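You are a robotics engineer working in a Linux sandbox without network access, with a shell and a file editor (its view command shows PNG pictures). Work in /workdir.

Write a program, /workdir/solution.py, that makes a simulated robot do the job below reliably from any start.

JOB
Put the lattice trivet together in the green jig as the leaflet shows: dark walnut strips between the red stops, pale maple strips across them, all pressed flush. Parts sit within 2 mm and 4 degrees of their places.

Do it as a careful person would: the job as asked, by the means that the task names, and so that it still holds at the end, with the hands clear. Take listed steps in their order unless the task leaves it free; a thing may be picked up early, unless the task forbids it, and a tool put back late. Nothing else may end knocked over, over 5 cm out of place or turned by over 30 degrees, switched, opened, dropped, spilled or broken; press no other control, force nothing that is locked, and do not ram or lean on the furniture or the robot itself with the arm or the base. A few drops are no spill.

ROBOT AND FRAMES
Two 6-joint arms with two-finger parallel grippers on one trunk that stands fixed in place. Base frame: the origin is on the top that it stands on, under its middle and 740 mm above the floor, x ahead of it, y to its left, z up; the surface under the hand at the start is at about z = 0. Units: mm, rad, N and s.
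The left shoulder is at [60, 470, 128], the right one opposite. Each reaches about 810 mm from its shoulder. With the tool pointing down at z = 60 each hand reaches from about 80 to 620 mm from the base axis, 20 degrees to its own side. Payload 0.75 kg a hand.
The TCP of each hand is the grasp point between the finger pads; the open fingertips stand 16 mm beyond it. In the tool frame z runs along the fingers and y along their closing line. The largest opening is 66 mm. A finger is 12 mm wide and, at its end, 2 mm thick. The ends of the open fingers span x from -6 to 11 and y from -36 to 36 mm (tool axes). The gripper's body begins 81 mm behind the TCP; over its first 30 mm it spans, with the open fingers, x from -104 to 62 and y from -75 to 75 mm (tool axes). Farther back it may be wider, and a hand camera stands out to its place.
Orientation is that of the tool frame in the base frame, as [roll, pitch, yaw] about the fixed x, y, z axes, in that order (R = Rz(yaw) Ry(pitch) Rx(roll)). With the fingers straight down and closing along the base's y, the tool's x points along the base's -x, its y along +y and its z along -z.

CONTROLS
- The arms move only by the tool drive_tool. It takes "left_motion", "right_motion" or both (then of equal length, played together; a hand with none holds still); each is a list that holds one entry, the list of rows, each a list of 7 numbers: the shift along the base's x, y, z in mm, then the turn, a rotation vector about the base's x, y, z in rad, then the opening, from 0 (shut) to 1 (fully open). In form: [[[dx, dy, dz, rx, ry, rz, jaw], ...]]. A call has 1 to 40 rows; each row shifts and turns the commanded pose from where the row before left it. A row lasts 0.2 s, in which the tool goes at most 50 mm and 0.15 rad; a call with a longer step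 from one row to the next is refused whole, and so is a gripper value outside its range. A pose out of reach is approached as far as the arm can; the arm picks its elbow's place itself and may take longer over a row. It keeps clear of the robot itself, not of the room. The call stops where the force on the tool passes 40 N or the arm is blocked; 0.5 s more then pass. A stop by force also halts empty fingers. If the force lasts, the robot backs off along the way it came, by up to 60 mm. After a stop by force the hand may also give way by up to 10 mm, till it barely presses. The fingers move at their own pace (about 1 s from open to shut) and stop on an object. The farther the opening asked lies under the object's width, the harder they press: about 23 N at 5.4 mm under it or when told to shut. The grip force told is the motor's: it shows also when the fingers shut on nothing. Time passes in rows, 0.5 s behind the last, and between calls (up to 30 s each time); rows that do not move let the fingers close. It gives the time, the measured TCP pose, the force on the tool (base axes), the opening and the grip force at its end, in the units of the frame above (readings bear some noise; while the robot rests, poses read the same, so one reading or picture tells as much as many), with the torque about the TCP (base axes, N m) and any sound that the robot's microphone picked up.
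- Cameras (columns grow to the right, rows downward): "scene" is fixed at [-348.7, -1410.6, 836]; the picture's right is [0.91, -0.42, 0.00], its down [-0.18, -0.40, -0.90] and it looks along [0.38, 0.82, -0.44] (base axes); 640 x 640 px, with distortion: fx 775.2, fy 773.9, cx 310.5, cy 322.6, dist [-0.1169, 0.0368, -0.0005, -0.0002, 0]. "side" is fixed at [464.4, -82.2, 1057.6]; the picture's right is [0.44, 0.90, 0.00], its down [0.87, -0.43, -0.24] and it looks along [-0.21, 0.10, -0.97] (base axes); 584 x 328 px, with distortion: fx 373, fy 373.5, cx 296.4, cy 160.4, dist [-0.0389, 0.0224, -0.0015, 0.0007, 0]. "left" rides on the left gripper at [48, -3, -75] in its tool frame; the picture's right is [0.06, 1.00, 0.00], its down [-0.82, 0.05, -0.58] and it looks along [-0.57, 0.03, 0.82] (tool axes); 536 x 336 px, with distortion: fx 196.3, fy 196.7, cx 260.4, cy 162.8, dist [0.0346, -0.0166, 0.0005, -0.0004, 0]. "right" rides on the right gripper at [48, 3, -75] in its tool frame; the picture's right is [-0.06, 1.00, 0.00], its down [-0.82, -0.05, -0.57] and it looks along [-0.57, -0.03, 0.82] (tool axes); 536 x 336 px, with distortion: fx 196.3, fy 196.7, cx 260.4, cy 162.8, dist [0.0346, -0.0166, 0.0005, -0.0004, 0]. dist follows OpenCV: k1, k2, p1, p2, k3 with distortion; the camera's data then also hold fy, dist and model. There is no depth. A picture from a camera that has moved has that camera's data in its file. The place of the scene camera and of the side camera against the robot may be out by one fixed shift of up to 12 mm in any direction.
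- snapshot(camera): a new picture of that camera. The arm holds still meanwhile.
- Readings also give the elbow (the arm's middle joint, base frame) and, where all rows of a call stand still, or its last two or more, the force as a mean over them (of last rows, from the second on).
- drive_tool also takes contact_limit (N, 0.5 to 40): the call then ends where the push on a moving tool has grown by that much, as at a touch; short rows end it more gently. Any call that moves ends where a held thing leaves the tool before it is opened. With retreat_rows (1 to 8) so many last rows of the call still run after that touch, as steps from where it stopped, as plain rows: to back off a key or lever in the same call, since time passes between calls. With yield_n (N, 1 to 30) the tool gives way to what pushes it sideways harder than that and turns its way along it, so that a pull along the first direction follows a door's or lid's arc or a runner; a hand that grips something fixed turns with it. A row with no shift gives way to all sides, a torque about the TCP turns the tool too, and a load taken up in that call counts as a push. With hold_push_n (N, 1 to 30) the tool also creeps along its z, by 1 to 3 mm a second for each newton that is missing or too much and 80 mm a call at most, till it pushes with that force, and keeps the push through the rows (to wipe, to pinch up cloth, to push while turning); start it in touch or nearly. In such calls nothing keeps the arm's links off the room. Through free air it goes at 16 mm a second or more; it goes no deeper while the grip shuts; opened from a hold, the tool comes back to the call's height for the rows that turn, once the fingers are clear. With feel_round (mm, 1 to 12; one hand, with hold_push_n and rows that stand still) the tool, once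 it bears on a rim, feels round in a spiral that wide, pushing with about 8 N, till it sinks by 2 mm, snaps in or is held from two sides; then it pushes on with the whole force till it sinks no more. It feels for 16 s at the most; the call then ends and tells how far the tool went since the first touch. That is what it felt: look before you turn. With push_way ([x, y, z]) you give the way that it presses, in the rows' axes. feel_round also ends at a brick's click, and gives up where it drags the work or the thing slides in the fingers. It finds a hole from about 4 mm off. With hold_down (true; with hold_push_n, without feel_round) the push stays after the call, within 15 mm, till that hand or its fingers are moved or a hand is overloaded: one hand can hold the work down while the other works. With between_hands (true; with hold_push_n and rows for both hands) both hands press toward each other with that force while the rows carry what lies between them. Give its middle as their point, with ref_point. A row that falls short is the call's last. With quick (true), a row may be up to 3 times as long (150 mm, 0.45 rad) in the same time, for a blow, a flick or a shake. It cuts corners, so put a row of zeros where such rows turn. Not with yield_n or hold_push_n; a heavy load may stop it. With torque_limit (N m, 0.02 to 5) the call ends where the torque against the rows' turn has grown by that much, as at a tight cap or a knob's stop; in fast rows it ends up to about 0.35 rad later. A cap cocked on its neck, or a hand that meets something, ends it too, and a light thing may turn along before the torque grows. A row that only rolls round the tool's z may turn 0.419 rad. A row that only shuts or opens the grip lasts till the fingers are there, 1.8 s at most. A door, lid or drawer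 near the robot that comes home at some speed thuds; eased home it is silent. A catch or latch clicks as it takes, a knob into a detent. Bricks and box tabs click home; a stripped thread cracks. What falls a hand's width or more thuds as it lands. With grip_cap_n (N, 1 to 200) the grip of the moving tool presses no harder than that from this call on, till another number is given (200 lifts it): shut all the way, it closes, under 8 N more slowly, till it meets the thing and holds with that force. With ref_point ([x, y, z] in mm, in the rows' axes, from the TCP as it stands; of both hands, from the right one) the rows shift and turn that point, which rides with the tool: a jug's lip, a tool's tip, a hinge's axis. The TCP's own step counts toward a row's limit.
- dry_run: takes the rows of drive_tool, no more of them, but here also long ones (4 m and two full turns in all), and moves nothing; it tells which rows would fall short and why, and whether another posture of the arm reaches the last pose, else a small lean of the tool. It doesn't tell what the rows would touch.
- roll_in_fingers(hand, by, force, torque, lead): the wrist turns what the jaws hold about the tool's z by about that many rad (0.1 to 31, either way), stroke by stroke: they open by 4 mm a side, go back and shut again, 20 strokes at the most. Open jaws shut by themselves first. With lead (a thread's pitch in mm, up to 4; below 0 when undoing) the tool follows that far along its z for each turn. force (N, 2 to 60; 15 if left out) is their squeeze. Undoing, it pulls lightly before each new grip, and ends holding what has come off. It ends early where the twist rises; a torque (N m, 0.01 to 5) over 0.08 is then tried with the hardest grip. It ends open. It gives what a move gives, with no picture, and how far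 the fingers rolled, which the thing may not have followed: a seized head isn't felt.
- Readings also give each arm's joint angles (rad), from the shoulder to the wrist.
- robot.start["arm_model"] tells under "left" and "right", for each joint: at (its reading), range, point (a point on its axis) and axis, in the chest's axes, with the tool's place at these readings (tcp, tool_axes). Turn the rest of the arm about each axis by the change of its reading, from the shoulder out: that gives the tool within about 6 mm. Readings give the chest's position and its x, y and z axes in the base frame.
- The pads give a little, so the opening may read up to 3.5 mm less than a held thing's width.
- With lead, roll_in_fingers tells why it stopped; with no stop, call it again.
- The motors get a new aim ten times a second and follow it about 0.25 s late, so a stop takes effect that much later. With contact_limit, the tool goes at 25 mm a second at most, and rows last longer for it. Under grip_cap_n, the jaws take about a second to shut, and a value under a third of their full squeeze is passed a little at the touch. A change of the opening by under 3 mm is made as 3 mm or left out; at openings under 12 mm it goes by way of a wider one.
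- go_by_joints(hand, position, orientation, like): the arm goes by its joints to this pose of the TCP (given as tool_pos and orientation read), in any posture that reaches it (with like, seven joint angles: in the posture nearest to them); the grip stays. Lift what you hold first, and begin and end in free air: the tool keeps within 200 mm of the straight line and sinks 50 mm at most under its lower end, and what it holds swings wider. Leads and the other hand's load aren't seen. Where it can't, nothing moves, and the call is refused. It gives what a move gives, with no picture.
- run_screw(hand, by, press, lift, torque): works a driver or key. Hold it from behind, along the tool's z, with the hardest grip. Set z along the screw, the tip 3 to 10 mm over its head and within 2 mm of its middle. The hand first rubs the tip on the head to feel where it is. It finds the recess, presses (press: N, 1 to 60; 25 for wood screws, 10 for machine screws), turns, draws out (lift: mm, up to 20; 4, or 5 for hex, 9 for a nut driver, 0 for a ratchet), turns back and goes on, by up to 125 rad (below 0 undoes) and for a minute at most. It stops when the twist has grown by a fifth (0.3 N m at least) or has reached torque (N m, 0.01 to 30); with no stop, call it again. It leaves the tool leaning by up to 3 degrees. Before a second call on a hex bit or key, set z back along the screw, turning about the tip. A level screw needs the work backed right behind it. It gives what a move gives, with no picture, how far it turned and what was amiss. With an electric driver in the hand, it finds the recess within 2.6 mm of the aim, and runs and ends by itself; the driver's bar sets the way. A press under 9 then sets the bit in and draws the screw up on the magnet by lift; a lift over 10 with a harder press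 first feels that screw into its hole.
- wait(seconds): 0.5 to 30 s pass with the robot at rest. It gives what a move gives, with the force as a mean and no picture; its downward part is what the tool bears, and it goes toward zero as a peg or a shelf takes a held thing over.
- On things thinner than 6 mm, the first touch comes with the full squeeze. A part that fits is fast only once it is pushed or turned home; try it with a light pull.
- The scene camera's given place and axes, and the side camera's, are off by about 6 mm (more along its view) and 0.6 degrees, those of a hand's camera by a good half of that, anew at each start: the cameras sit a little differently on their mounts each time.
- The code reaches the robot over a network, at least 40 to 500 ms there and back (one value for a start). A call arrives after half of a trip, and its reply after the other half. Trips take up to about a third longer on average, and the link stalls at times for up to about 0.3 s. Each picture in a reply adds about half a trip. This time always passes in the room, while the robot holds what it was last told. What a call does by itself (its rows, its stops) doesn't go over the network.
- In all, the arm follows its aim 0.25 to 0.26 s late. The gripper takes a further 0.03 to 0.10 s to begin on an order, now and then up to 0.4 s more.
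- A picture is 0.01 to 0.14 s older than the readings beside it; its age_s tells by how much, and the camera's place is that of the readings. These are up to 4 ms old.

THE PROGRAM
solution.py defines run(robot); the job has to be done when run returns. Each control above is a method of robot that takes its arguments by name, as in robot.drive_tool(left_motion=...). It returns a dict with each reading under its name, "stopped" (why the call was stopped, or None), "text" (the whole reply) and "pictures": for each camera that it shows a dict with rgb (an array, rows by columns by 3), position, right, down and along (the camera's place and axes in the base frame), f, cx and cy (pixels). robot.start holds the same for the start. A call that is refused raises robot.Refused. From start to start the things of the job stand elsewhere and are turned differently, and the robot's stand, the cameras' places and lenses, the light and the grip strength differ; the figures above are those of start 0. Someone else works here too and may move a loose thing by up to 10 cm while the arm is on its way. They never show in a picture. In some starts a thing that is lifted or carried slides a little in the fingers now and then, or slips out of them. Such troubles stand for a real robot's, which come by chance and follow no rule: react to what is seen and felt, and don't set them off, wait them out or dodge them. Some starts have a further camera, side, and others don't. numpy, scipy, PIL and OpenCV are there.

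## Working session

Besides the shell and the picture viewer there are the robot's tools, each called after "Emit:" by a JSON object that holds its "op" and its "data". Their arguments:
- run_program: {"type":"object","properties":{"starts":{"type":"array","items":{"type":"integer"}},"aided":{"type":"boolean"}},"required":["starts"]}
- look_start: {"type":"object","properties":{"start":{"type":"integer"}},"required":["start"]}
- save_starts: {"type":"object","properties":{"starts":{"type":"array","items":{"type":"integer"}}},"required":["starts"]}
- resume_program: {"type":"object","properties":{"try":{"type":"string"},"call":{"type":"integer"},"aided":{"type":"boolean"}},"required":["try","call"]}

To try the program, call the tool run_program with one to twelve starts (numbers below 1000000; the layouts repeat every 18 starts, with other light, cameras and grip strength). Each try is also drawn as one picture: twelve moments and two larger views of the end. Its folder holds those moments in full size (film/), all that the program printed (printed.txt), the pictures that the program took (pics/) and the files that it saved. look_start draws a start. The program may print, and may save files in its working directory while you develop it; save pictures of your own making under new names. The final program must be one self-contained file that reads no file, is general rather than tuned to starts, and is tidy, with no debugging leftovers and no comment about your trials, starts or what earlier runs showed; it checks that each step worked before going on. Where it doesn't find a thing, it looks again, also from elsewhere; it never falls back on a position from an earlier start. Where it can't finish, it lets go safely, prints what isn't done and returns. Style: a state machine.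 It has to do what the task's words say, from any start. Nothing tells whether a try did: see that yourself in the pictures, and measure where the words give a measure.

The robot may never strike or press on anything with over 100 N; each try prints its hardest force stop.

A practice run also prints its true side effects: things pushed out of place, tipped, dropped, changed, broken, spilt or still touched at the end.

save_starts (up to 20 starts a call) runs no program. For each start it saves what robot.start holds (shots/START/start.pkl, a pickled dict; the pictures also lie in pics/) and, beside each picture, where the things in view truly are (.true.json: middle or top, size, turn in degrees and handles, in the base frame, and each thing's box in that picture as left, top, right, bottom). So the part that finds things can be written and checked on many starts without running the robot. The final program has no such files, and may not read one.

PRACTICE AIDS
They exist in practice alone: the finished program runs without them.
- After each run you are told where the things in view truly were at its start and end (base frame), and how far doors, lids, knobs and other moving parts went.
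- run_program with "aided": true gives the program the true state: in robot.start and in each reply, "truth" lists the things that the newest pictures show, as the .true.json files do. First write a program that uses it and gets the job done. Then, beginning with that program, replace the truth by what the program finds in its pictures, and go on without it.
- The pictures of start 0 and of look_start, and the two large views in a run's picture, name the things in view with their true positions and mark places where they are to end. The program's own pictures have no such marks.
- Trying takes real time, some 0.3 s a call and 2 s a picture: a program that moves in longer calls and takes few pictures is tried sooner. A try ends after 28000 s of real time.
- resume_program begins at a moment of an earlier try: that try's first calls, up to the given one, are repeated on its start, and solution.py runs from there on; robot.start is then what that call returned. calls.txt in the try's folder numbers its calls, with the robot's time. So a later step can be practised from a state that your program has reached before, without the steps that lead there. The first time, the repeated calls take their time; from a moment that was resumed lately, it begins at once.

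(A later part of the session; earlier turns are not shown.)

Emit:
{"op": "run_program", "data": {"starts": [400,401,402,403,404,405,406,407,408,409,410,411]}}

```text
start 400: the program ran to its end; ended at 1163 s after 641 calls; force stops 0; side effects: none; picture: runs/038_start400/film.png
truly, at the start (base frame, mm): long walnut strip middle [321.0, -7.0, 9.0], turned 6.0 degrees; long walnut strip middle [352.0, 98.0, 9.0], turned -2.0 degrees; long walnut strip middle [359.0, 131.0, 9.0], turned 0.0 degrees; short walnut strip middle [392.0, 34.0, 9.0], turned 0.0 degrees; short walnut strip middle [245.0, 170.0, 9.0], turned -3.0 degrees; long maple strip middle [308.0, -328.0, 9.0], turned -11.0 degrees; long maple strip middle [394.0, -433.0, 9.0], turned 1.0 degrees; long maple strip middle [391.0, -493.0, 9.0], turned 13.0 degrees; short maple strip middle [392.0, -384.0, 9.0], turned -5.0 degrees; short maple strip middle [363.0, -616.0, 9.0], turned -5.0 degrees; leaflet middle [619.0, -159.0, 133.0], turned -94.0 degrees; buffing cloth middle [390.0, 365.0, 21.0], its own corners [[401.0, 362.0, 1.0], [413.0, 439.0, 1.0], [316.0, 379.0, 1.0], [355.0, 245.0, 10.0]], 19% lying open
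truly, at the end (base frame, mm): long walnut strip middle [329.0, -170.0, 21.0], turned 90.0 degrees; long walnut strip middle [371.0, -170.0, 21.0], turned 90.0 degrees; long walnut strip middle [413.0, -170.0, 21.0], turned 90.0 degrees; short walnut strip middle [287.0, -170.0, 21.0], turned 90.0 degrees; short walnut strip middle [455.0, -170.0, 21.0], turned -90.0 degrees; long maple strip middle [371.0, -212.0, 21.0], turned 0.0 degrees; long maple strip middle [371.0, -170.0, 21.0], turned 0.0 degrees; long maple strip middle [371.0, -128.0, 21.0], turned 0.0 degrees; short maple strip middle [371.0, -254.0, 21.0], turned 0.0 degrees; short maple strip middle [370.0, -86.0, 21.0], turned 0.0 degrees; buffing cloth middle [390.0, 365.0, 21.0], its own corners [[401.0, 362.0, 1.0], [413.0, 439.0, 1.0], [316.0, 379.0, 1.0], [355.0, 245.0, 10.0]], 19% lying open; cork rubbing block middle [516.0, 710.0, 25.0], turned -70.0 degrees; wax pot middle [341.0, 825.0, 27.0], turned -90.0 degrees; tung oil bottle middle [461.0, 830.0, 47.0], turned -90.0 degrees; leaflet middle [619.0, -159.0, 133.0], turned -94.0 degrees
The strip no longer lies as it did.
The strip has shifted in the fingers.
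The strip has shifted in the fingers.
All ten strips lie flush in their places.

start 401: the program ran to its end; ended at 702 s after 466 calls; force stops 0; side effects: none; picture: runs/038_start401/film.png
truly, at the start (base frame, mm): long walnut strip middle [384.0, 206.0, 9.0], turned 177.0 degrees; long walnut strip middle [360.0, 293.0, 9.0], turned 1.0 degrees; long walnut strip middle [428.0, 348.0, 9.0], turned 0.0 degrees; short walnut strip middle [334.0, 257.0, 9.0], turned -4.0 degrees; short walnut strip middle [433.0, 434.0, 9.0], turned 10.0 degrees; long maple strip middle [367.0, -134.0, 9.0], turned 0.0 degrees; long maple strip middle [381.0, -220.0, 9.0], turned -4.0 degrees; long maple strip middle [348.0, -301.0, 9.0], turned -4.0 degrees; short maple strip middle [457.0, -181.0, 9.0], turned 0.0 degrees; short maple strip middle [363.0, -406.0, 9.0], turned -24.0 degrees; leaflet middle [627.0, 73.0, 133.0], turned -91.0 degrees; buffing cloth middle [390.0, 565.0, 21.0], its own corners [[401.0, 562.0, 1.0], [413.0, 639.0, 1.0], [317.0, 579.0, 1.0], [355.0, 445.0, 10.0]], 19% lying open
truly, at the end (base frame, mm): long walnut strip middle [329.0, 30.0, 21.0], turned 90.0 degrees; long walnut strip middle [371.0, 30.0, 21.0], turned -90.0 degrees; long walnut strip middle [413.0, 30.0, 21.0], turned -90.0 degrees; short walnut strip middle [287.0, 30.0, 21.0], turned -90.0 degrees; short walnut strip middle [455.0, 30.0, 21.0], turned -90.0 degrees; long maple strip middle [371.0, -12.0, 21.0], turned 0.0 degrees; long maple strip middle [371.0, 30.0, 21.0], turned 0.0 degrees; long maple strip middle [371.0, 72.0, 21.0], turned 180.0 degrees; short maple strip middle [370.0, -54.0, 21.0], turned 0.0 degrees; short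 maple strip middle [370.0, 115.0, 21.0], turned -180.0 degrees; buffing cloth middle [390.0, 565.0, 21.0], its own corners [[401.0, 562.0, 1.0], [413.0, 639.0, 1.0], [317.0, 579.0, 1.0], [355.0, 445.0, 10.0]], 19% lying open; tread board middle [246.0, -686.0, 9.0], turned -1.0 degrees; leg board middle [301.0, -855.0, 60.0], turned -92.0 degrees
The strip no longer lies as it did.
All ten strips lie flush in their places.

start 402: the program ran to its end; ended at 1006 s after 584 calls; force stops 0; side effects: none; picture: runs/038_start402/film.png
truly, at the start (base frame, mm): long walnut strip middle [260.0, 89.0, 9.0], turned -3.0 degrees; long walnut strip middle [313.0, 190.0, 9.0], turned -4.0 degrees; long walnut strip middle [296.0, 226.0, 9.0], turned 0.0 degrees; short walnut strip middle [236.0, 134.0, 9.0], turned 10.0 degrees; short walnut strip middle [296.0, 286.0, 9.0], turned -13.0 degrees; long maple strip middle [237.0, -245.0, 9.0], turned 0.0 degrees; long maple strip middle [242.0, -330.0, 9.0], turned -6.0 degrees; long maple strip middle [255.0, -380.0, 9.0], turned -2.0 degrees; short maple strip middle [250.0, -281.0, 9.0], turned -1.0 degrees; short maple strip middle [317.0, -426.0, 9.0], turned 14.0 degrees; leaflet middle [529.0, -131.0, 133.0], turned -91.0 degrees; buffing cloth middle [290.0, 465.0, 21.0], its own corners [[301.0, 462.0, 1.0], [313.0, 539.0, 1.0], [217.0, 479.0, 1.0], [255.0, 345.0, 10.0]], 19% lying open
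truly, at the end (base frame, mm): long walnut strip middle [271.0, -70.0, 21.0], turned -90.0 degrees; long walnut strip middle [229.0, -70.0, 21.0], turned -90.0 degrees; long walnut strip middle [313.0, -70.0, 21.0], turned -90.0 degrees; short walnut strip middle [187.0, -70.0, 21.0], turned -90.0 degrees; short walnut strip middle [355.0, -70.0, 21.0], turned -90.0 degrees; long maple strip middle [271.0, -112.0, 21.0], turned 0.0 degrees; long maple strip middle [271.0, -70.0, 21.0], turned 0.0 degrees; long maple strip middle [270.0, -28.0, 21.0], turned -180.0 degrees; short maple strip middle [271.0, -155.0, 21.0], turned 0.0 degrees; short maple strip middle [270.0, 14.0, 21.0], turned 0.0 degrees; buffing cloth middle [290.0, 465.0, 21.0], its own corners [[301.0, 462.0, 1.0], [313.0, 539.0, 1.0], [217.0, 479.0, 1.0], [255.0, 345.0, 10.0]], 19% lying open; leaflet middle [529.0, -131.0, 133.0], turned -91.0 degrees; tread board middle [146.0, -786.0, 9.0], turned -1.0 degrees; cork rubbing block middle [416.0, 810.0, 25.0], turned -70.0 degrees
The long walnut strip in row +0 does not go in.
The strip no longer lies as it did.
The strip lies on another side than it seemed to.
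The fingers did not close on the strip as they should.
All ten strips lie flush in their places.

start 403: the program ran to its end; ended at 1056 s after 659 calls; force stops 0; side effects: none; picture: runs/038_start403/film.png
truly, at the start (base frame, mm): long walnut strip middle [358.0, 200.0, 9.0], turned -4.0 degrees; long walnut strip middle [321.0, 298.0, 9.0], turned -1.0 degrees; long walnut strip middle [360.0, 341.0, 9.0], turned 2.0 degrees; short walnut strip middle [322.0, 261.0, 9.0], turned -1.0 degrees; short walnut strip middle [278.0, 398.0, 9.0], turned -17.0 degrees; long maple strip middle [330.0, -136.0, 9.0], turned 3.0 degrees; long maple strip middle [371.0, -235.0, 9.0], turned 2.0 degrees; long maple strip middle [359.0, -271.0, 9.0], turned 0.0 degrees; short maple strip middle [284.0, -185.0, 9.0], turned 4.0 degrees; short maple strip middle [385.0, -364.0, 9.0], turned -120.0 degrees; leaflet middle [630.0, 20.0, 133.0], turned -89.0 degrees
truly, at the end (base frame, mm): long walnut strip middle [413.0, 30.0, 21.0], turned -90.0 degrees; long walnut strip middle [329.0, 30.0, 21.0], turned -90.0 degrees; long walnut strip middle [371.0, 30.0, 21.0], turned -90.0 degrees; short walnut strip middle [286.0, 30.0, 21.0], turned -90.0 degrees; short walnut strip middle [455.0, 30.0, 21.0], turned -90.0 degrees; long maple strip middle [371.0, -12.0, 21.0], turned 0.0 degrees; long maple strip middle [371.0, 30.0, 21.0], turned 0.0 degrees; long maple strip middle [371.0, 72.0, 21.0], turned 180.0 degrees; short maple strip middle [371.0, -54.0, 21.0], turned 0.0 degrees; short maple strip middle [371.0, 115.0, 21.0], turned 0.0 degrees; buffing cloth middle [390.0, 565.0, 21.0], its own corners [[401.0, 562.0, 1.0], [413.0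, 639.0, 1.0], [317.0, 579.0, 1.0], [355.0, 445.0, 10.0]], 19% lying open; tread board middle [246.0, -686.0, 9.0], turned -1.0 degrees; leg board middle [301.0, -855.0, 60.0], turned -92.0 degrees
The strip no longer lies as it did.
The strip no longer lies as it did.
CARRY: stopped in row 8 (right hand): the held thing left the tool; the commanded pose is now the measured one
The strip has shifted in the fingers.
CARRY: stopped in row 8 (right hand): the held thing left the tool; the commanded pose is now the measured one
CARRY: stopped in row 8 (left hand): the held thing left the tool; the commanded pose is now the measured one
All ten strips lie flush in their places.

start 404: the program ran to its end; ended at 728 s after 433 calls; force stops 0; side effects: none; picture: runs/038_start404/film.png
truly, at the start (base frame, mm): long walnut strip middle [363.0, 203.0, 9.0], turned -4.0 degrees; long walnut strip middle [278.0, 284.0, 9.0], turned 2.0 degrees; long walnut strip middle [416.0, 335.0, 9.0], turned 1.0 degrees; short walnut strip middle [357.0, 246.0, 9.0], turned -2.0 degrees; short walnut strip middle [442.0, 417.0, 9.0], turned 25.0 degrees; long maple strip middle [341.0, -127.0, 9.0], turned 0.0 degrees; long maple strip middle [357.0, -225.0, 9.0], turned 2.0 degrees; long maple strip middle [359.0, -263.0, 9.0], turned 2.0 degrees; short maple strip middle [382.0, -172.0, 9.0], turned 9.0 degrees; short maple strip middle [350.0, -337.0, 9.0], turned -27.0 degrees; leaflet middle [622.0, 53.0, 133.0], turned -89.0 degrees
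truly, at the end (base frame, mm): long walnut strip middle [371.0, 31.0, 21.0], turned -90.0 degrees; long walnut strip middle [329.0, 31.0, 21.0], turned -90.0 degrees; long walnut strip middle [413.0, 31.0, 21.0], turned -90.0 degrees; short walnut strip middle [287.0, 30.0, 21.0], turned -90.0 degrees; short walnut strip middle [455.0, 30.0, 21.0], turned -90.0 degrees; long maple strip middle [371.0, -12.0, 21.0], turned 0.0 degrees; long maple strip middle [371.0, 30.0, 21.0], turned 0.0 degrees; long maple strip middle [371.0, 72.0, 21.0], turned 180.0 degrees; short maple strip middle [371.0, -54.0, 21.0], turned 0.0 degrees; short maple strip middle [371.0, 115.0, 21.0], turned -180.0 degrees; buffing cloth middle [390.0, 565.0, 21.0], its own corners [[401.0, 562.0, 1.0], [413.0, 639.0, 1.0], [316.0, 579.0, 1.0], [355.0, 445.0, 10.0]], 19% lying open; tread board middle [246.0, -686.0, 9.0], turned 0.0 degrees; leg board middle [301.0, -855.0, 60.0], turned -92.0 degrees
All ten strips lie flush in their places.

start 405: the program ran to its end; ended at 736 s after 512 calls; force stops 0; side effects: none; picture: runs/038_start405/film.png
truly, at the start (base frame, mm): long walnut strip middle [359.0, 95.0, 9.0], turned -7.0 degrees; long walnut strip middle [290.0, 196.0, 9.0], turned -3.0 degrees; long walnut strip middle [346.0, 243.0, 9.0], turned 0.0 degrees; short walnut strip middle [335.0, 144.0, 9.0], turned 2.0 degrees; short walnut strip middle [425.0, 294.0, 9.0], turned 16.0 degrees; long maple strip middle [270.0, -217.0, 9.0], turned 0.0 degrees; long maple strip middle [342.0, -317.0, 9.0], turned -3.0 degrees; long maple strip middle [256.0, -397.0, 9.0], turned -4.0 degrees; short maple strip middle [349.0, -275.0, 9.0],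 turned -1.0 degrees; short maple strip middle [354.0, -471.0, 9.0], turned -167.0 degrees; leaflet middle [580.0, -114.0, 133.0], turned -89.0 degrees; buffing cloth middle [340.0, 465.0, 21.0], its own corners [[351.0, 462.0, 1.0], [363.0, 539.0, 1.0], [267.0, 479.0, 1.0], [305.0, 345.0, 10.0]], 19% lying open
truly, at the end (base frame, mm): long walnut strip middle [363.0, -70.0, 21.0], turned -90.0 degrees; long walnut strip middle [279.0, -70.0, 21.0], turned -90.0 degrees; long walnut strip middle [321.0, -70.0, 21.0], turned -90.0 degrees; short walnut strip middle [237.0, -70.0, 21.0], turned -90.0 degrees; short walnut strip middle [405.0, -70.0, 21.0], turned -90.0 degrees; long maple strip middle [321.0, -112.0, 21.0], turned 0.0 degrees; long maple strip middle [321.0, -70.0, 21.0], turned 0.0 degrees; long maple strip middle [321.0, -28.0, 21.0], turned 0.0 degrees; short maple strip middle [321.0, -155.0, 21.0], turned 0.0 degrees; short maple strip middle [320.0, 14.0, 21.0], turned -180.0 degrees; buffing cloth middle [340.0, 465.0, 21.0], its own corners [[351.0, 462.0, 1.0], [363.0, 539.0, 1.0], [267.0, 479.0, 1.0], [305.0, 345.0, 10.0]], 19% lying open; tread board middle [196.0, -786.0, 9.0], turned -1.0 degrees; cork rubbing block middle [466.0, 810.0, 25.0], turned -70.0 degrees
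CARRY: stopped in row 6 (left hand): the held thing left the tool; the commanded pose is now the measured one
The strip has shifted in the fingers.
The strip has shifted in the fingers.
GRIP: the arm fell short of its aim
All ten strips lie flush in their places.

start 406: the program ran to its end; ended at 724 s after 475 calls; force stops 0; side effects: none; picture: runs/038_start406/film.png
truly, at the start (base frame, mm): long walnut strip middle [284.0, 46.0, 9.0], turned -4.0 degrees; long walnut strip middle [269.0, 130.0, 9.0], turned 1.0 degrees; long walnut strip middle [331.0, 174.0, 9.0], turned -1.0 degrees; short walnut strip middle [207.0, 89.0, 9.0], turned 6.0 degrees; short walnut strip middle [276.0, 258.0, 9.0], turned 13.0 degrees; long maple strip middle [274.0, -284.0, 9.0], turned -8.0 degrees; long maple strip middle [223.0, -378.0, 9.0], turned 2.0 degrees; long maple strip middle [317.0, -419.0, 9.0], turned -1.0 degrees; short maple strip middle [286.0, -339.0, 9.0], turned -3.0 degrees; short maple strip middle [301.0, -488.0, 9.0], turned -33.0 degrees; leaflet middle [517.0, -183.0, 133.0], turned -90.0 degrees; buffing cloth middle [290.0, 415.0, 21.0], its own corners [[301.0, 412.0, 1.0], [313.0, 489.0, 1.0], [217.0, 429.0, 1.0], [255.0, 295.0, 10.0]], 19% lying open
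truly, at the end (base frame, mm): long walnut strip middle [313.0, -120.0, 21.0], turned -90.0 degrees; long walnut strip middle [271.0, -120.0, 21.0], turned -90.0 degrees; long walnut strip middle [229.0, -120.0, 21.0], turned -90.0 degrees; short walnut strip middle [187.0, -120.0, 21.0], turned -90.0 degrees; short walnut strip middle [355.0, -120.0, 21.0], turned -90.0 degrees; long maple strip middle [271.0, -162.0, 21.0], turned 0.0 degrees; long maple strip middle [271.0, -78.0, 21.0], turned -180.0 degrees; long maple strip middle [271.0, -120.0, 21.0], turned 0.0 degrees; short maple strip middle [271.0, -204.0, 21.0], turned 0.0 degrees; short maple strip middle [271.0, -36.0, 21.0], turned 180.0 degrees; buffing cloth middle [290.0, 415.0, 21.0], its own corners [[301.0, 412.0, 1.0], [313.0, 489.0, 1.0], [217.0, 429.0, 1.0], [255.0, 295.0, 10.0]], 19% lying open; leaflet middle [517.0, -183.0, 133.0], turned -90.0 degrees
The strip no longer lies as it did.
All ten strips lie flush in their places.

start 407: the program ran to its end; ended at 622 s after 427 calls; force stops 0; side effects: none; picture: runs/038_start407/film.png
truly, at the start (base frame, mm): long walnut strip middle [298.0, 96.0, 9.0], turned -173.0 degrees; long walnut strip middle [286.0, 191.0, 9.0], turned 178.0 degrees; long walnut strip middle [363.0, 234.0, 9.0], turned 177.0 degrees; short walnut strip middle [296.0, 146.0, 9.0], turned 4.0 degrees; short walnut strip middle [391.0, 315.0, 9.0], turned 17.0 degrees; long maple strip middle [321.0, -236.0, 9.0], turned 0.0 degrees; long maple strip middle [212.0, -336.0, 9.0], turned 1.0 degrees; long maple strip middle [268.0, -405.0, 9.0], turned -17.0 degrees; short maple strip middle [228.0, -277.0, 9.0], turned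 5.0 degrees; short maple strip middle [408.0, -511.0, 9.0], turned 152.0 degrees; leaflet middle [567.0, -61.0, 133.0], turned -89.0 degrees; buffing cloth middle [340.0, 465.0, 21.0], its own corners [[351.0, 462.0, 1.0], [363.0, 539.0, 1.0], [266.0, 479.0, 1.0], [305.0, 345.0, 10.0]], 19% lying open
truly, at the end (base frame, mm): long walnut strip middle [363.0, -70.0, 21.0], turned 90.0 degrees; long walnut strip middle [279.0, -70.0, 21.0], turned 90.0 degrees; long walnut strip middle [321.0, -70.0, 21.0], turned 90.0 degrees; short walnut strip middle [237.0, -70.0, 21.0], turned -90.0 degrees; short walnut strip middle [405.0, -70.0, 21.0], turned -90.0 degrees; long maple strip middle [321.0, -112.0, 21.0], turned 0.0 degrees; long maple strip middle [321.0, -70.0, 21.0], turned -180.0 degrees; long maple strip middle [321.0, -28.0, 21.0], turned -180.0 degrees; short maple strip middle [321.0, -154.0, 21.0], turned 0.0 degrees; short maple strip middle [321.0, 14.0, 21.0], turned 180.0 degrees; buffing cloth middle [340.0, 465.0, 21.0], its own corners [[351.0, 462.0, 1.0], [363.0, 539.0, 1.0], [266.0, 479.0, 1.0], [305.0, 345.0, 10.0]], 19% lying open; tread board middle [196.0, -786.0, 9.0], turned 0.0 degrees; cork rubbing block middle [466.0, 810.0, 25.0], turned -70.0 degrees
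The strip no longer lies as it did.
All ten strips lie flush in their places.

start 408: the program ran to its end; ended at 862 s after 513 calls; force stops 0; side effects: none; picture: runs/038_start408/film.png
truly, at the start (base frame, mm): long walnut strip middle [315.0, 89.0, 9.0], turned -2.0 degrees; long walnut strip middle [233.0, 199.0, 9.0], turned 0.0 degrees; long walnut strip middle [302.0, 238.0, 9.0], turned 4.0 degrees; short walnut strip middle [305.0, 132.0, 9.0], turned -4.0 degrees; short walnut strip middle [399.0, 295.0, 9.0], turned 168.0 degrees; long maple strip middle [327.0, -241.0, 9.0], turned 6.0 degrees; long maple strip middle [348.0, -316.0, 9.0], turned 180.0 degrees; long maple strip middle [267.0, -374.0, 9.0], turned -8.0 degrees; short maple strip middle [300.0, -281.0, 9.0], turned -1.0 degrees; short maple strip middle [353.0, -464.0, 9.0], turned -42.0 degrees; leaflet middle [575.0, -37.0, 133.0], turned -89.0 degrees; buffing cloth middle [340.0, 465.0, 21.0], its own corners [[351.0, 462.0, 1.0], [363.0, 539.0, 1.0], [266.0, 479.0, 1.0], [305.0, 345.0, 10.0]], 19% lying open
truly, at the end (base frame, mm): long walnut strip middle [363.0, -70.0, 21.0], turned -90.0 degrees; long walnut strip middle [279.0, -69.0, 21.0], turned -90.0 degrees; long walnut strip middle [321.0, -70.0, 21.0], turned -90.0 degrees; short walnut strip middle [237.0, -70.0, 21.0], turned -90.0 degrees; short walnut strip middle [405.0, -70.0, 21.0], turned 90.0 degrees; long maple strip middle [321.0, -112.0, 21.0], turned 0.0 degrees; long maple strip middle [321.0, -70.0, 21.0], turned 180.0 degrees; long maple strip middle [321.0, -28.0, 21.0], turned 0.0 degrees; short maple strip middle [321.0, -154.0, 21.0], turned 0.0 degrees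; short maple strip middle [320.0, 15.0, 21.0], turned 180.0 degrees; buffing cloth middle [340.0, 465.0, 21.0], its own corners [[351.0, 462.0, 1.0], [363.0, 539.0, 1.0], [266.0, 479.0, 1.0], [305.0, 345.0, 10.0]], 19% lying open; tread board middle [196.0, -786.0, 9.0], turned 0.0 degrees; cork rubbing block middle [466.0, 810.0, 25.0], turned -70.0 degrees
CARRY: stopped in row 8 (right hand): the held thing left the tool; the commanded pose is now the measured one
The strip has shifted in the fingers.
The strip has shifted in the fingers.
All ten strips lie flush in their places.

start 409: the program ran to its end; ended at 685 s after 405 calls; force stops 0; side effects: none; picture: runs/038_start409/film.png
truly, at the start (base frame, mm): long walnut strip middle [338.0, 143.0, 9.0], turned -8.0 degrees; long walnut strip middle [265.0, 232.0, 9.0], turned -4.0 degrees; long walnut strip middle [368.0, 283.0, 9.0], turned 5.0 degrees; short walnut strip middle [300.0, 191.0, 9.0], turned -1.0 degrees; short walnut strip middle [230.0, 362.0, 9.0], turned 32.0 degrees; long maple strip middle [316.0, -188.0, 9.0], turned 5.0 degrees; long maple strip middle [311.0, -278.0, 9.0], turned -5.0 degrees; long maple strip middle [302.0, -333.0, 9.0], turned 2.0 degrees; short maple strip middle [331.0, -235.0, 9.0], turned 3.0 degrees; short maple strip middle [315.0, -381.0, 9.0], turned -15.0 degrees; leaflet middle [566.0, -76.0, 133.0], turned -88.0 degrees; buffing cloth middle [340.0, 515.0, 21.0], its own corners [[351.0, 512.0, 1.0], [363.0, 589.0, 1.0], [266.0, 529.0, 1.0], [305.0, 395.0, 10.0]], 19% lying open
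truly, at the end (base frame, mm): long walnut strip middle [321.0, -19.0, 21.0], turned -90.0 degrees; long walnut strip middle [279.0, -19.0, 21.0], turned -90.0 degrees; long walnut strip middle [363.0, -19.0, 21.0], turned -90.0 degrees; short walnut strip middle [237.0, -20.0, 21.0], turned -90.0 degrees; short walnut strip middle [405.0, -20.0, 21.0], turned -90.0 degrees; long maple strip middle [321.0, -62.0, 21.0], turned 0.0 degrees; long maple strip middle [321.0, -20.0, 21.0], turned 0.0 degrees; long maple strip middle [320.0, 22.0, 21.0], turned 0.0 degrees; short maple strip middle [321.0, -104.0, 21.0], turned 0.0 degrees; short maple strip middle [320.0, 65.0, 21.0], turned -180.0 degrees; buffing cloth middle [340.0, 515.0, 21.0], its own corners [[351.0, 512.0, 1.0], [363.0, 589.0, 1.0], [266.0, 529.0, 1.0], [305.0, 395.0, 10.0]], 19% lying open; tread board middle [196.0, -736.0, 9.0], turned 0.0 degrees
All ten strips lie flush in their places.

start 410: the program ran to its end; ended at 859 s after 497 calls; force stops 0; side effects: none; picture: runs/038_start410/film.png
truly, at the start (base frame, mm): long walnut strip middle [195.0, 92.0, 9.0], turned 2.0 degrees; long walnut strip middle [342.0, 182.0, 9.0], turned -3.0 degrees; long walnut strip middle [289.0, 221.0, 9.0], turned 0.0 degrees; short walnut strip middle [222.0, 137.0, 9.0], turned -8.0 degrees; short walnut strip middle [250.0, 300.0, 9.0], turned 162.0 degrees; long maple strip middle [311.0, -228.0, 9.0], turned 0.0 degrees; long maple strip middle [232.0, -335.0, 9.0], turned -1.0 degrees; long maple strip middle [328.0, -403.0, 9.0], turned -2.0 degrees; short maple strip middle [317.0, -300.0, 9.0], turned 3.0 degrees; short maple strip middle [231.0, -520.0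, 9.0], turned 77.0 degrees; leaflet middle [563.0, -172.0, 133.0], turned -89.0 degrees; buffing cloth middle [340.0, 465.0, 21.0], its own corners [[351.0, 462.0, 1.0], [363.0, 539.0, 1.0], [266.0, 479.0, 1.0], [305.0, 345.0, 10.0]], 19% lying open
truly, at the end (base frame, mm): long walnut strip middle [363.0, -70.0, 21.0], turned -90.0 degrees; long walnut strip middle [279.0, -70.0, 21.0], turned -90.0 degrees; long walnut strip middle [321.0, -70.0, 21.0], turned -90.0 degrees; short walnut strip middle [237.0, -70.0, 21.0], turned -90.0 degrees; short walnut strip middle [405.0, -70.0, 21.0], turned 90.0 degrees; long maple strip middle [321.0, -112.0, 21.0], turned 0.0 degrees; long maple strip middle [321.0, -28.0, 21.0], turned 0.0 degrees; long maple strip middle [321.0, -70.0, 21.0], turned 0.0 degrees; short maple strip middle [321.0, -154.0, 21.0], turned 0.0 degrees; short maple strip middle [321.0, 14.0, 21.0], turned 0.0 degrees; buffing cloth middle [340.0, 465.0, 21.0], its own corners [[351.0, 462.0, 1.0], [363.0, 539.0, 1.0], [266.0, 479.0, 1.0], [305.0, 345.0, 10.0]], 19% lying open; leaflet middle [563.0, -172.0, 133.0], turned -89.0 degrees; tread board middle [196.0, -786.0, 9.0], turned 0.0 degrees; cork rubbing block middle [466.0, 810.0, 25.0], turned -70.0 degrees
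The strip no longer lies as it did.
GRIP: the arm fell short of its aim
All ten strips lie flush in their places.

start 411: the program ran to its end; ended at 704 s after 453 calls; force stops 0; side effects: none; picture: runs/038_start411/film.png
truly, at the start (base frame, mm): long walnut strip middle [189.0, 81.0, 9.0], turned 5.0 degrees; long walnut strip middle [234.0, 191.0, 9.0], turned -1.0 degrees; long walnut strip middle [219.0, 229.0, 9.0], turned 2.0 degrees; short walnut strip middle [278.0, 125.0, 9.0], turned 2.0 degrees; short walnut strip middle [300.0, 295.0, 9.0], turned 32.0 degrees; long maple strip middle [206.0, -222.0, 9.0], turned -2.0 degrees; long maple strip middle [175.0, -317.0, 9.0], turned -2.0 degrees; long maple strip middle [260.0, -356.0, 9.0], turned 0.0 degrees; short maple strip middle [326.0, -268.0, 9.0], turned 7.0 degrees; short maple strip middle [246.0, -446.0, 9.0], turned -114.0 degrees; leaflet middle [530.0, -95.0, 133.0], turned -90.0 degrees; buffing cloth middle [290.0, 465.0, 21.0], its own corners [[301.0, 462.0, 1.0], [313.0, 539.0, 1.0], [217.0, 479.0, 1.0], [255.0, 345.0, 10.0]], 19% lying open
truly, at the end (base frame, mm): long walnut strip middle [313.0, -70.0, 21.0], turned -90.0 degrees; long walnut strip middle [229.0, -70.0, 21.0], turned -90.0 degrees; long walnut strip middle [271.0, -70.0, 21.0], turned -90.0 degrees; short walnut strip middle [187.0, -70.0, 21.0], turned -90.0 degrees; short walnut strip middle [355.0, -70.0, 21.0], turned -90.0 degrees; long maple strip middle [271.0, -112.0, 21.0], turned 0.0 degrees; long maple strip middle [271.0, -28.0, 21.0], turned -180.0 degrees; long maple strip middle [271.0, -70.0, 21.0], turned 0.0 degrees; short maple strip middle [271.0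, -154.0, 21.0], turned 0.0 degrees; short maple strip middle [270.0, 14.0, 21.0], turned 0.0 degrees; buffing cloth middle [290.0, 465.0, 21.0], its own corners [[301.0, 462.0, 1.0], [313.0, 539.0, 1.0], [217.0, 479.0, 1.0], [255.0, 345.0, 10.0]], 19% lying open; tread board middle [146.0, -786.0, 9.0], turned -1.0 degrees; leaflet middle [530.0, -95.0, 133.0], turned -90.0 degrees
All ten strips lie flush in their places.
```

View /workdir/runs/038_start403/film.png

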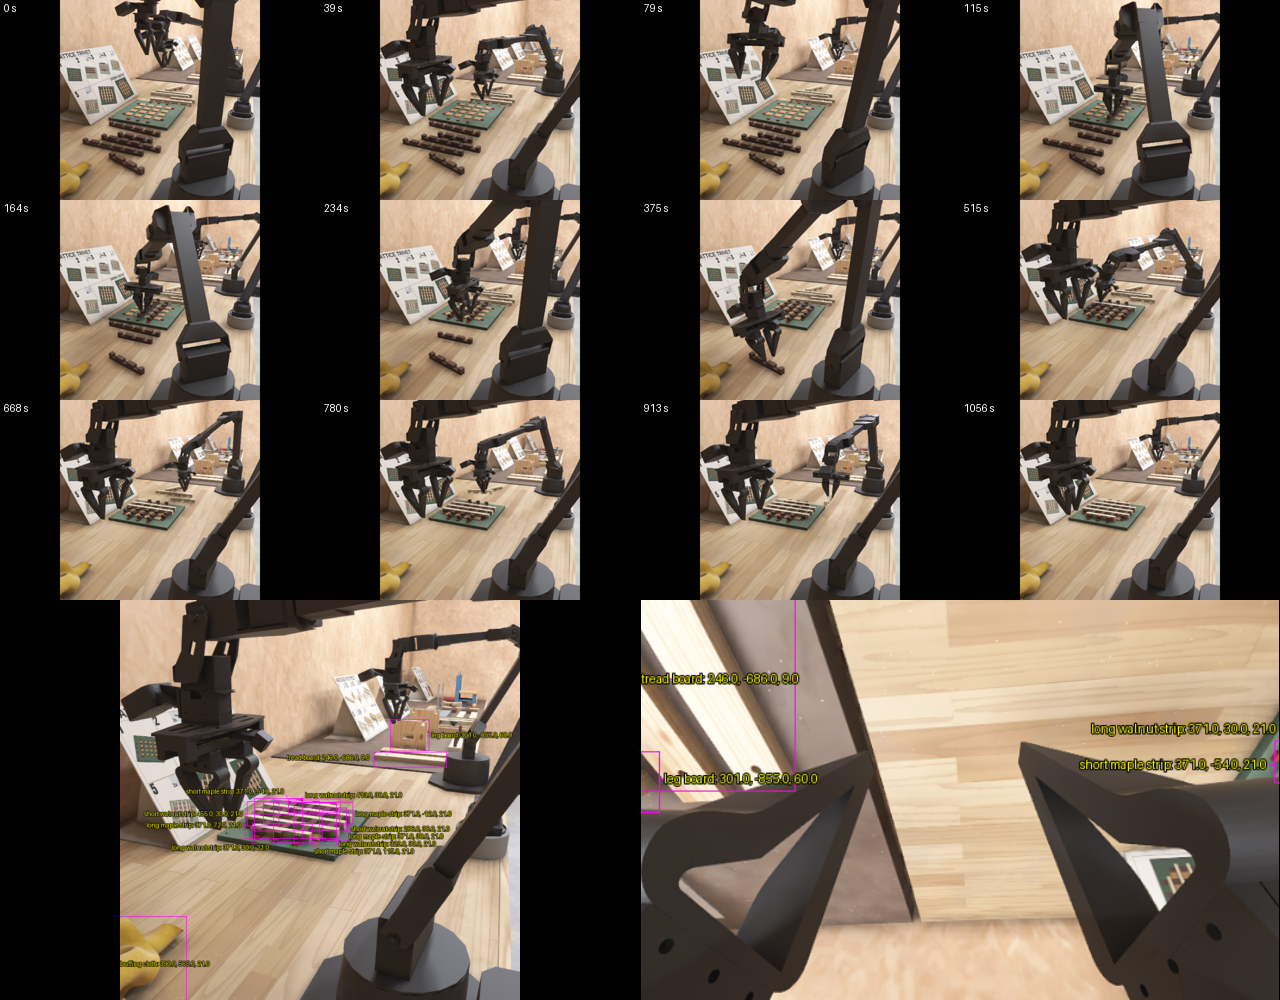

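```bash
cd /workdir && ls runs/038_start402 && cat runs/038_start402/printed.txt; tail -5 runs/038_start402/calls.txt
```

```text
calls.txt
film
film.png
pics
printed.txt
solution.py
The long walnut strip in row +0 does not go in.
The strip no longer lies as it did.
The strip lies on another side than it seemed to.
The fingers did not close on the strip as they should.
All ten strips lie flush in their places.
580 999.8 s drive_tool
581 999.9 s snapshot
582 1001.5 s drive_tool
583 1001.6 s dry_run
584 1005.8 s drive_tool
```

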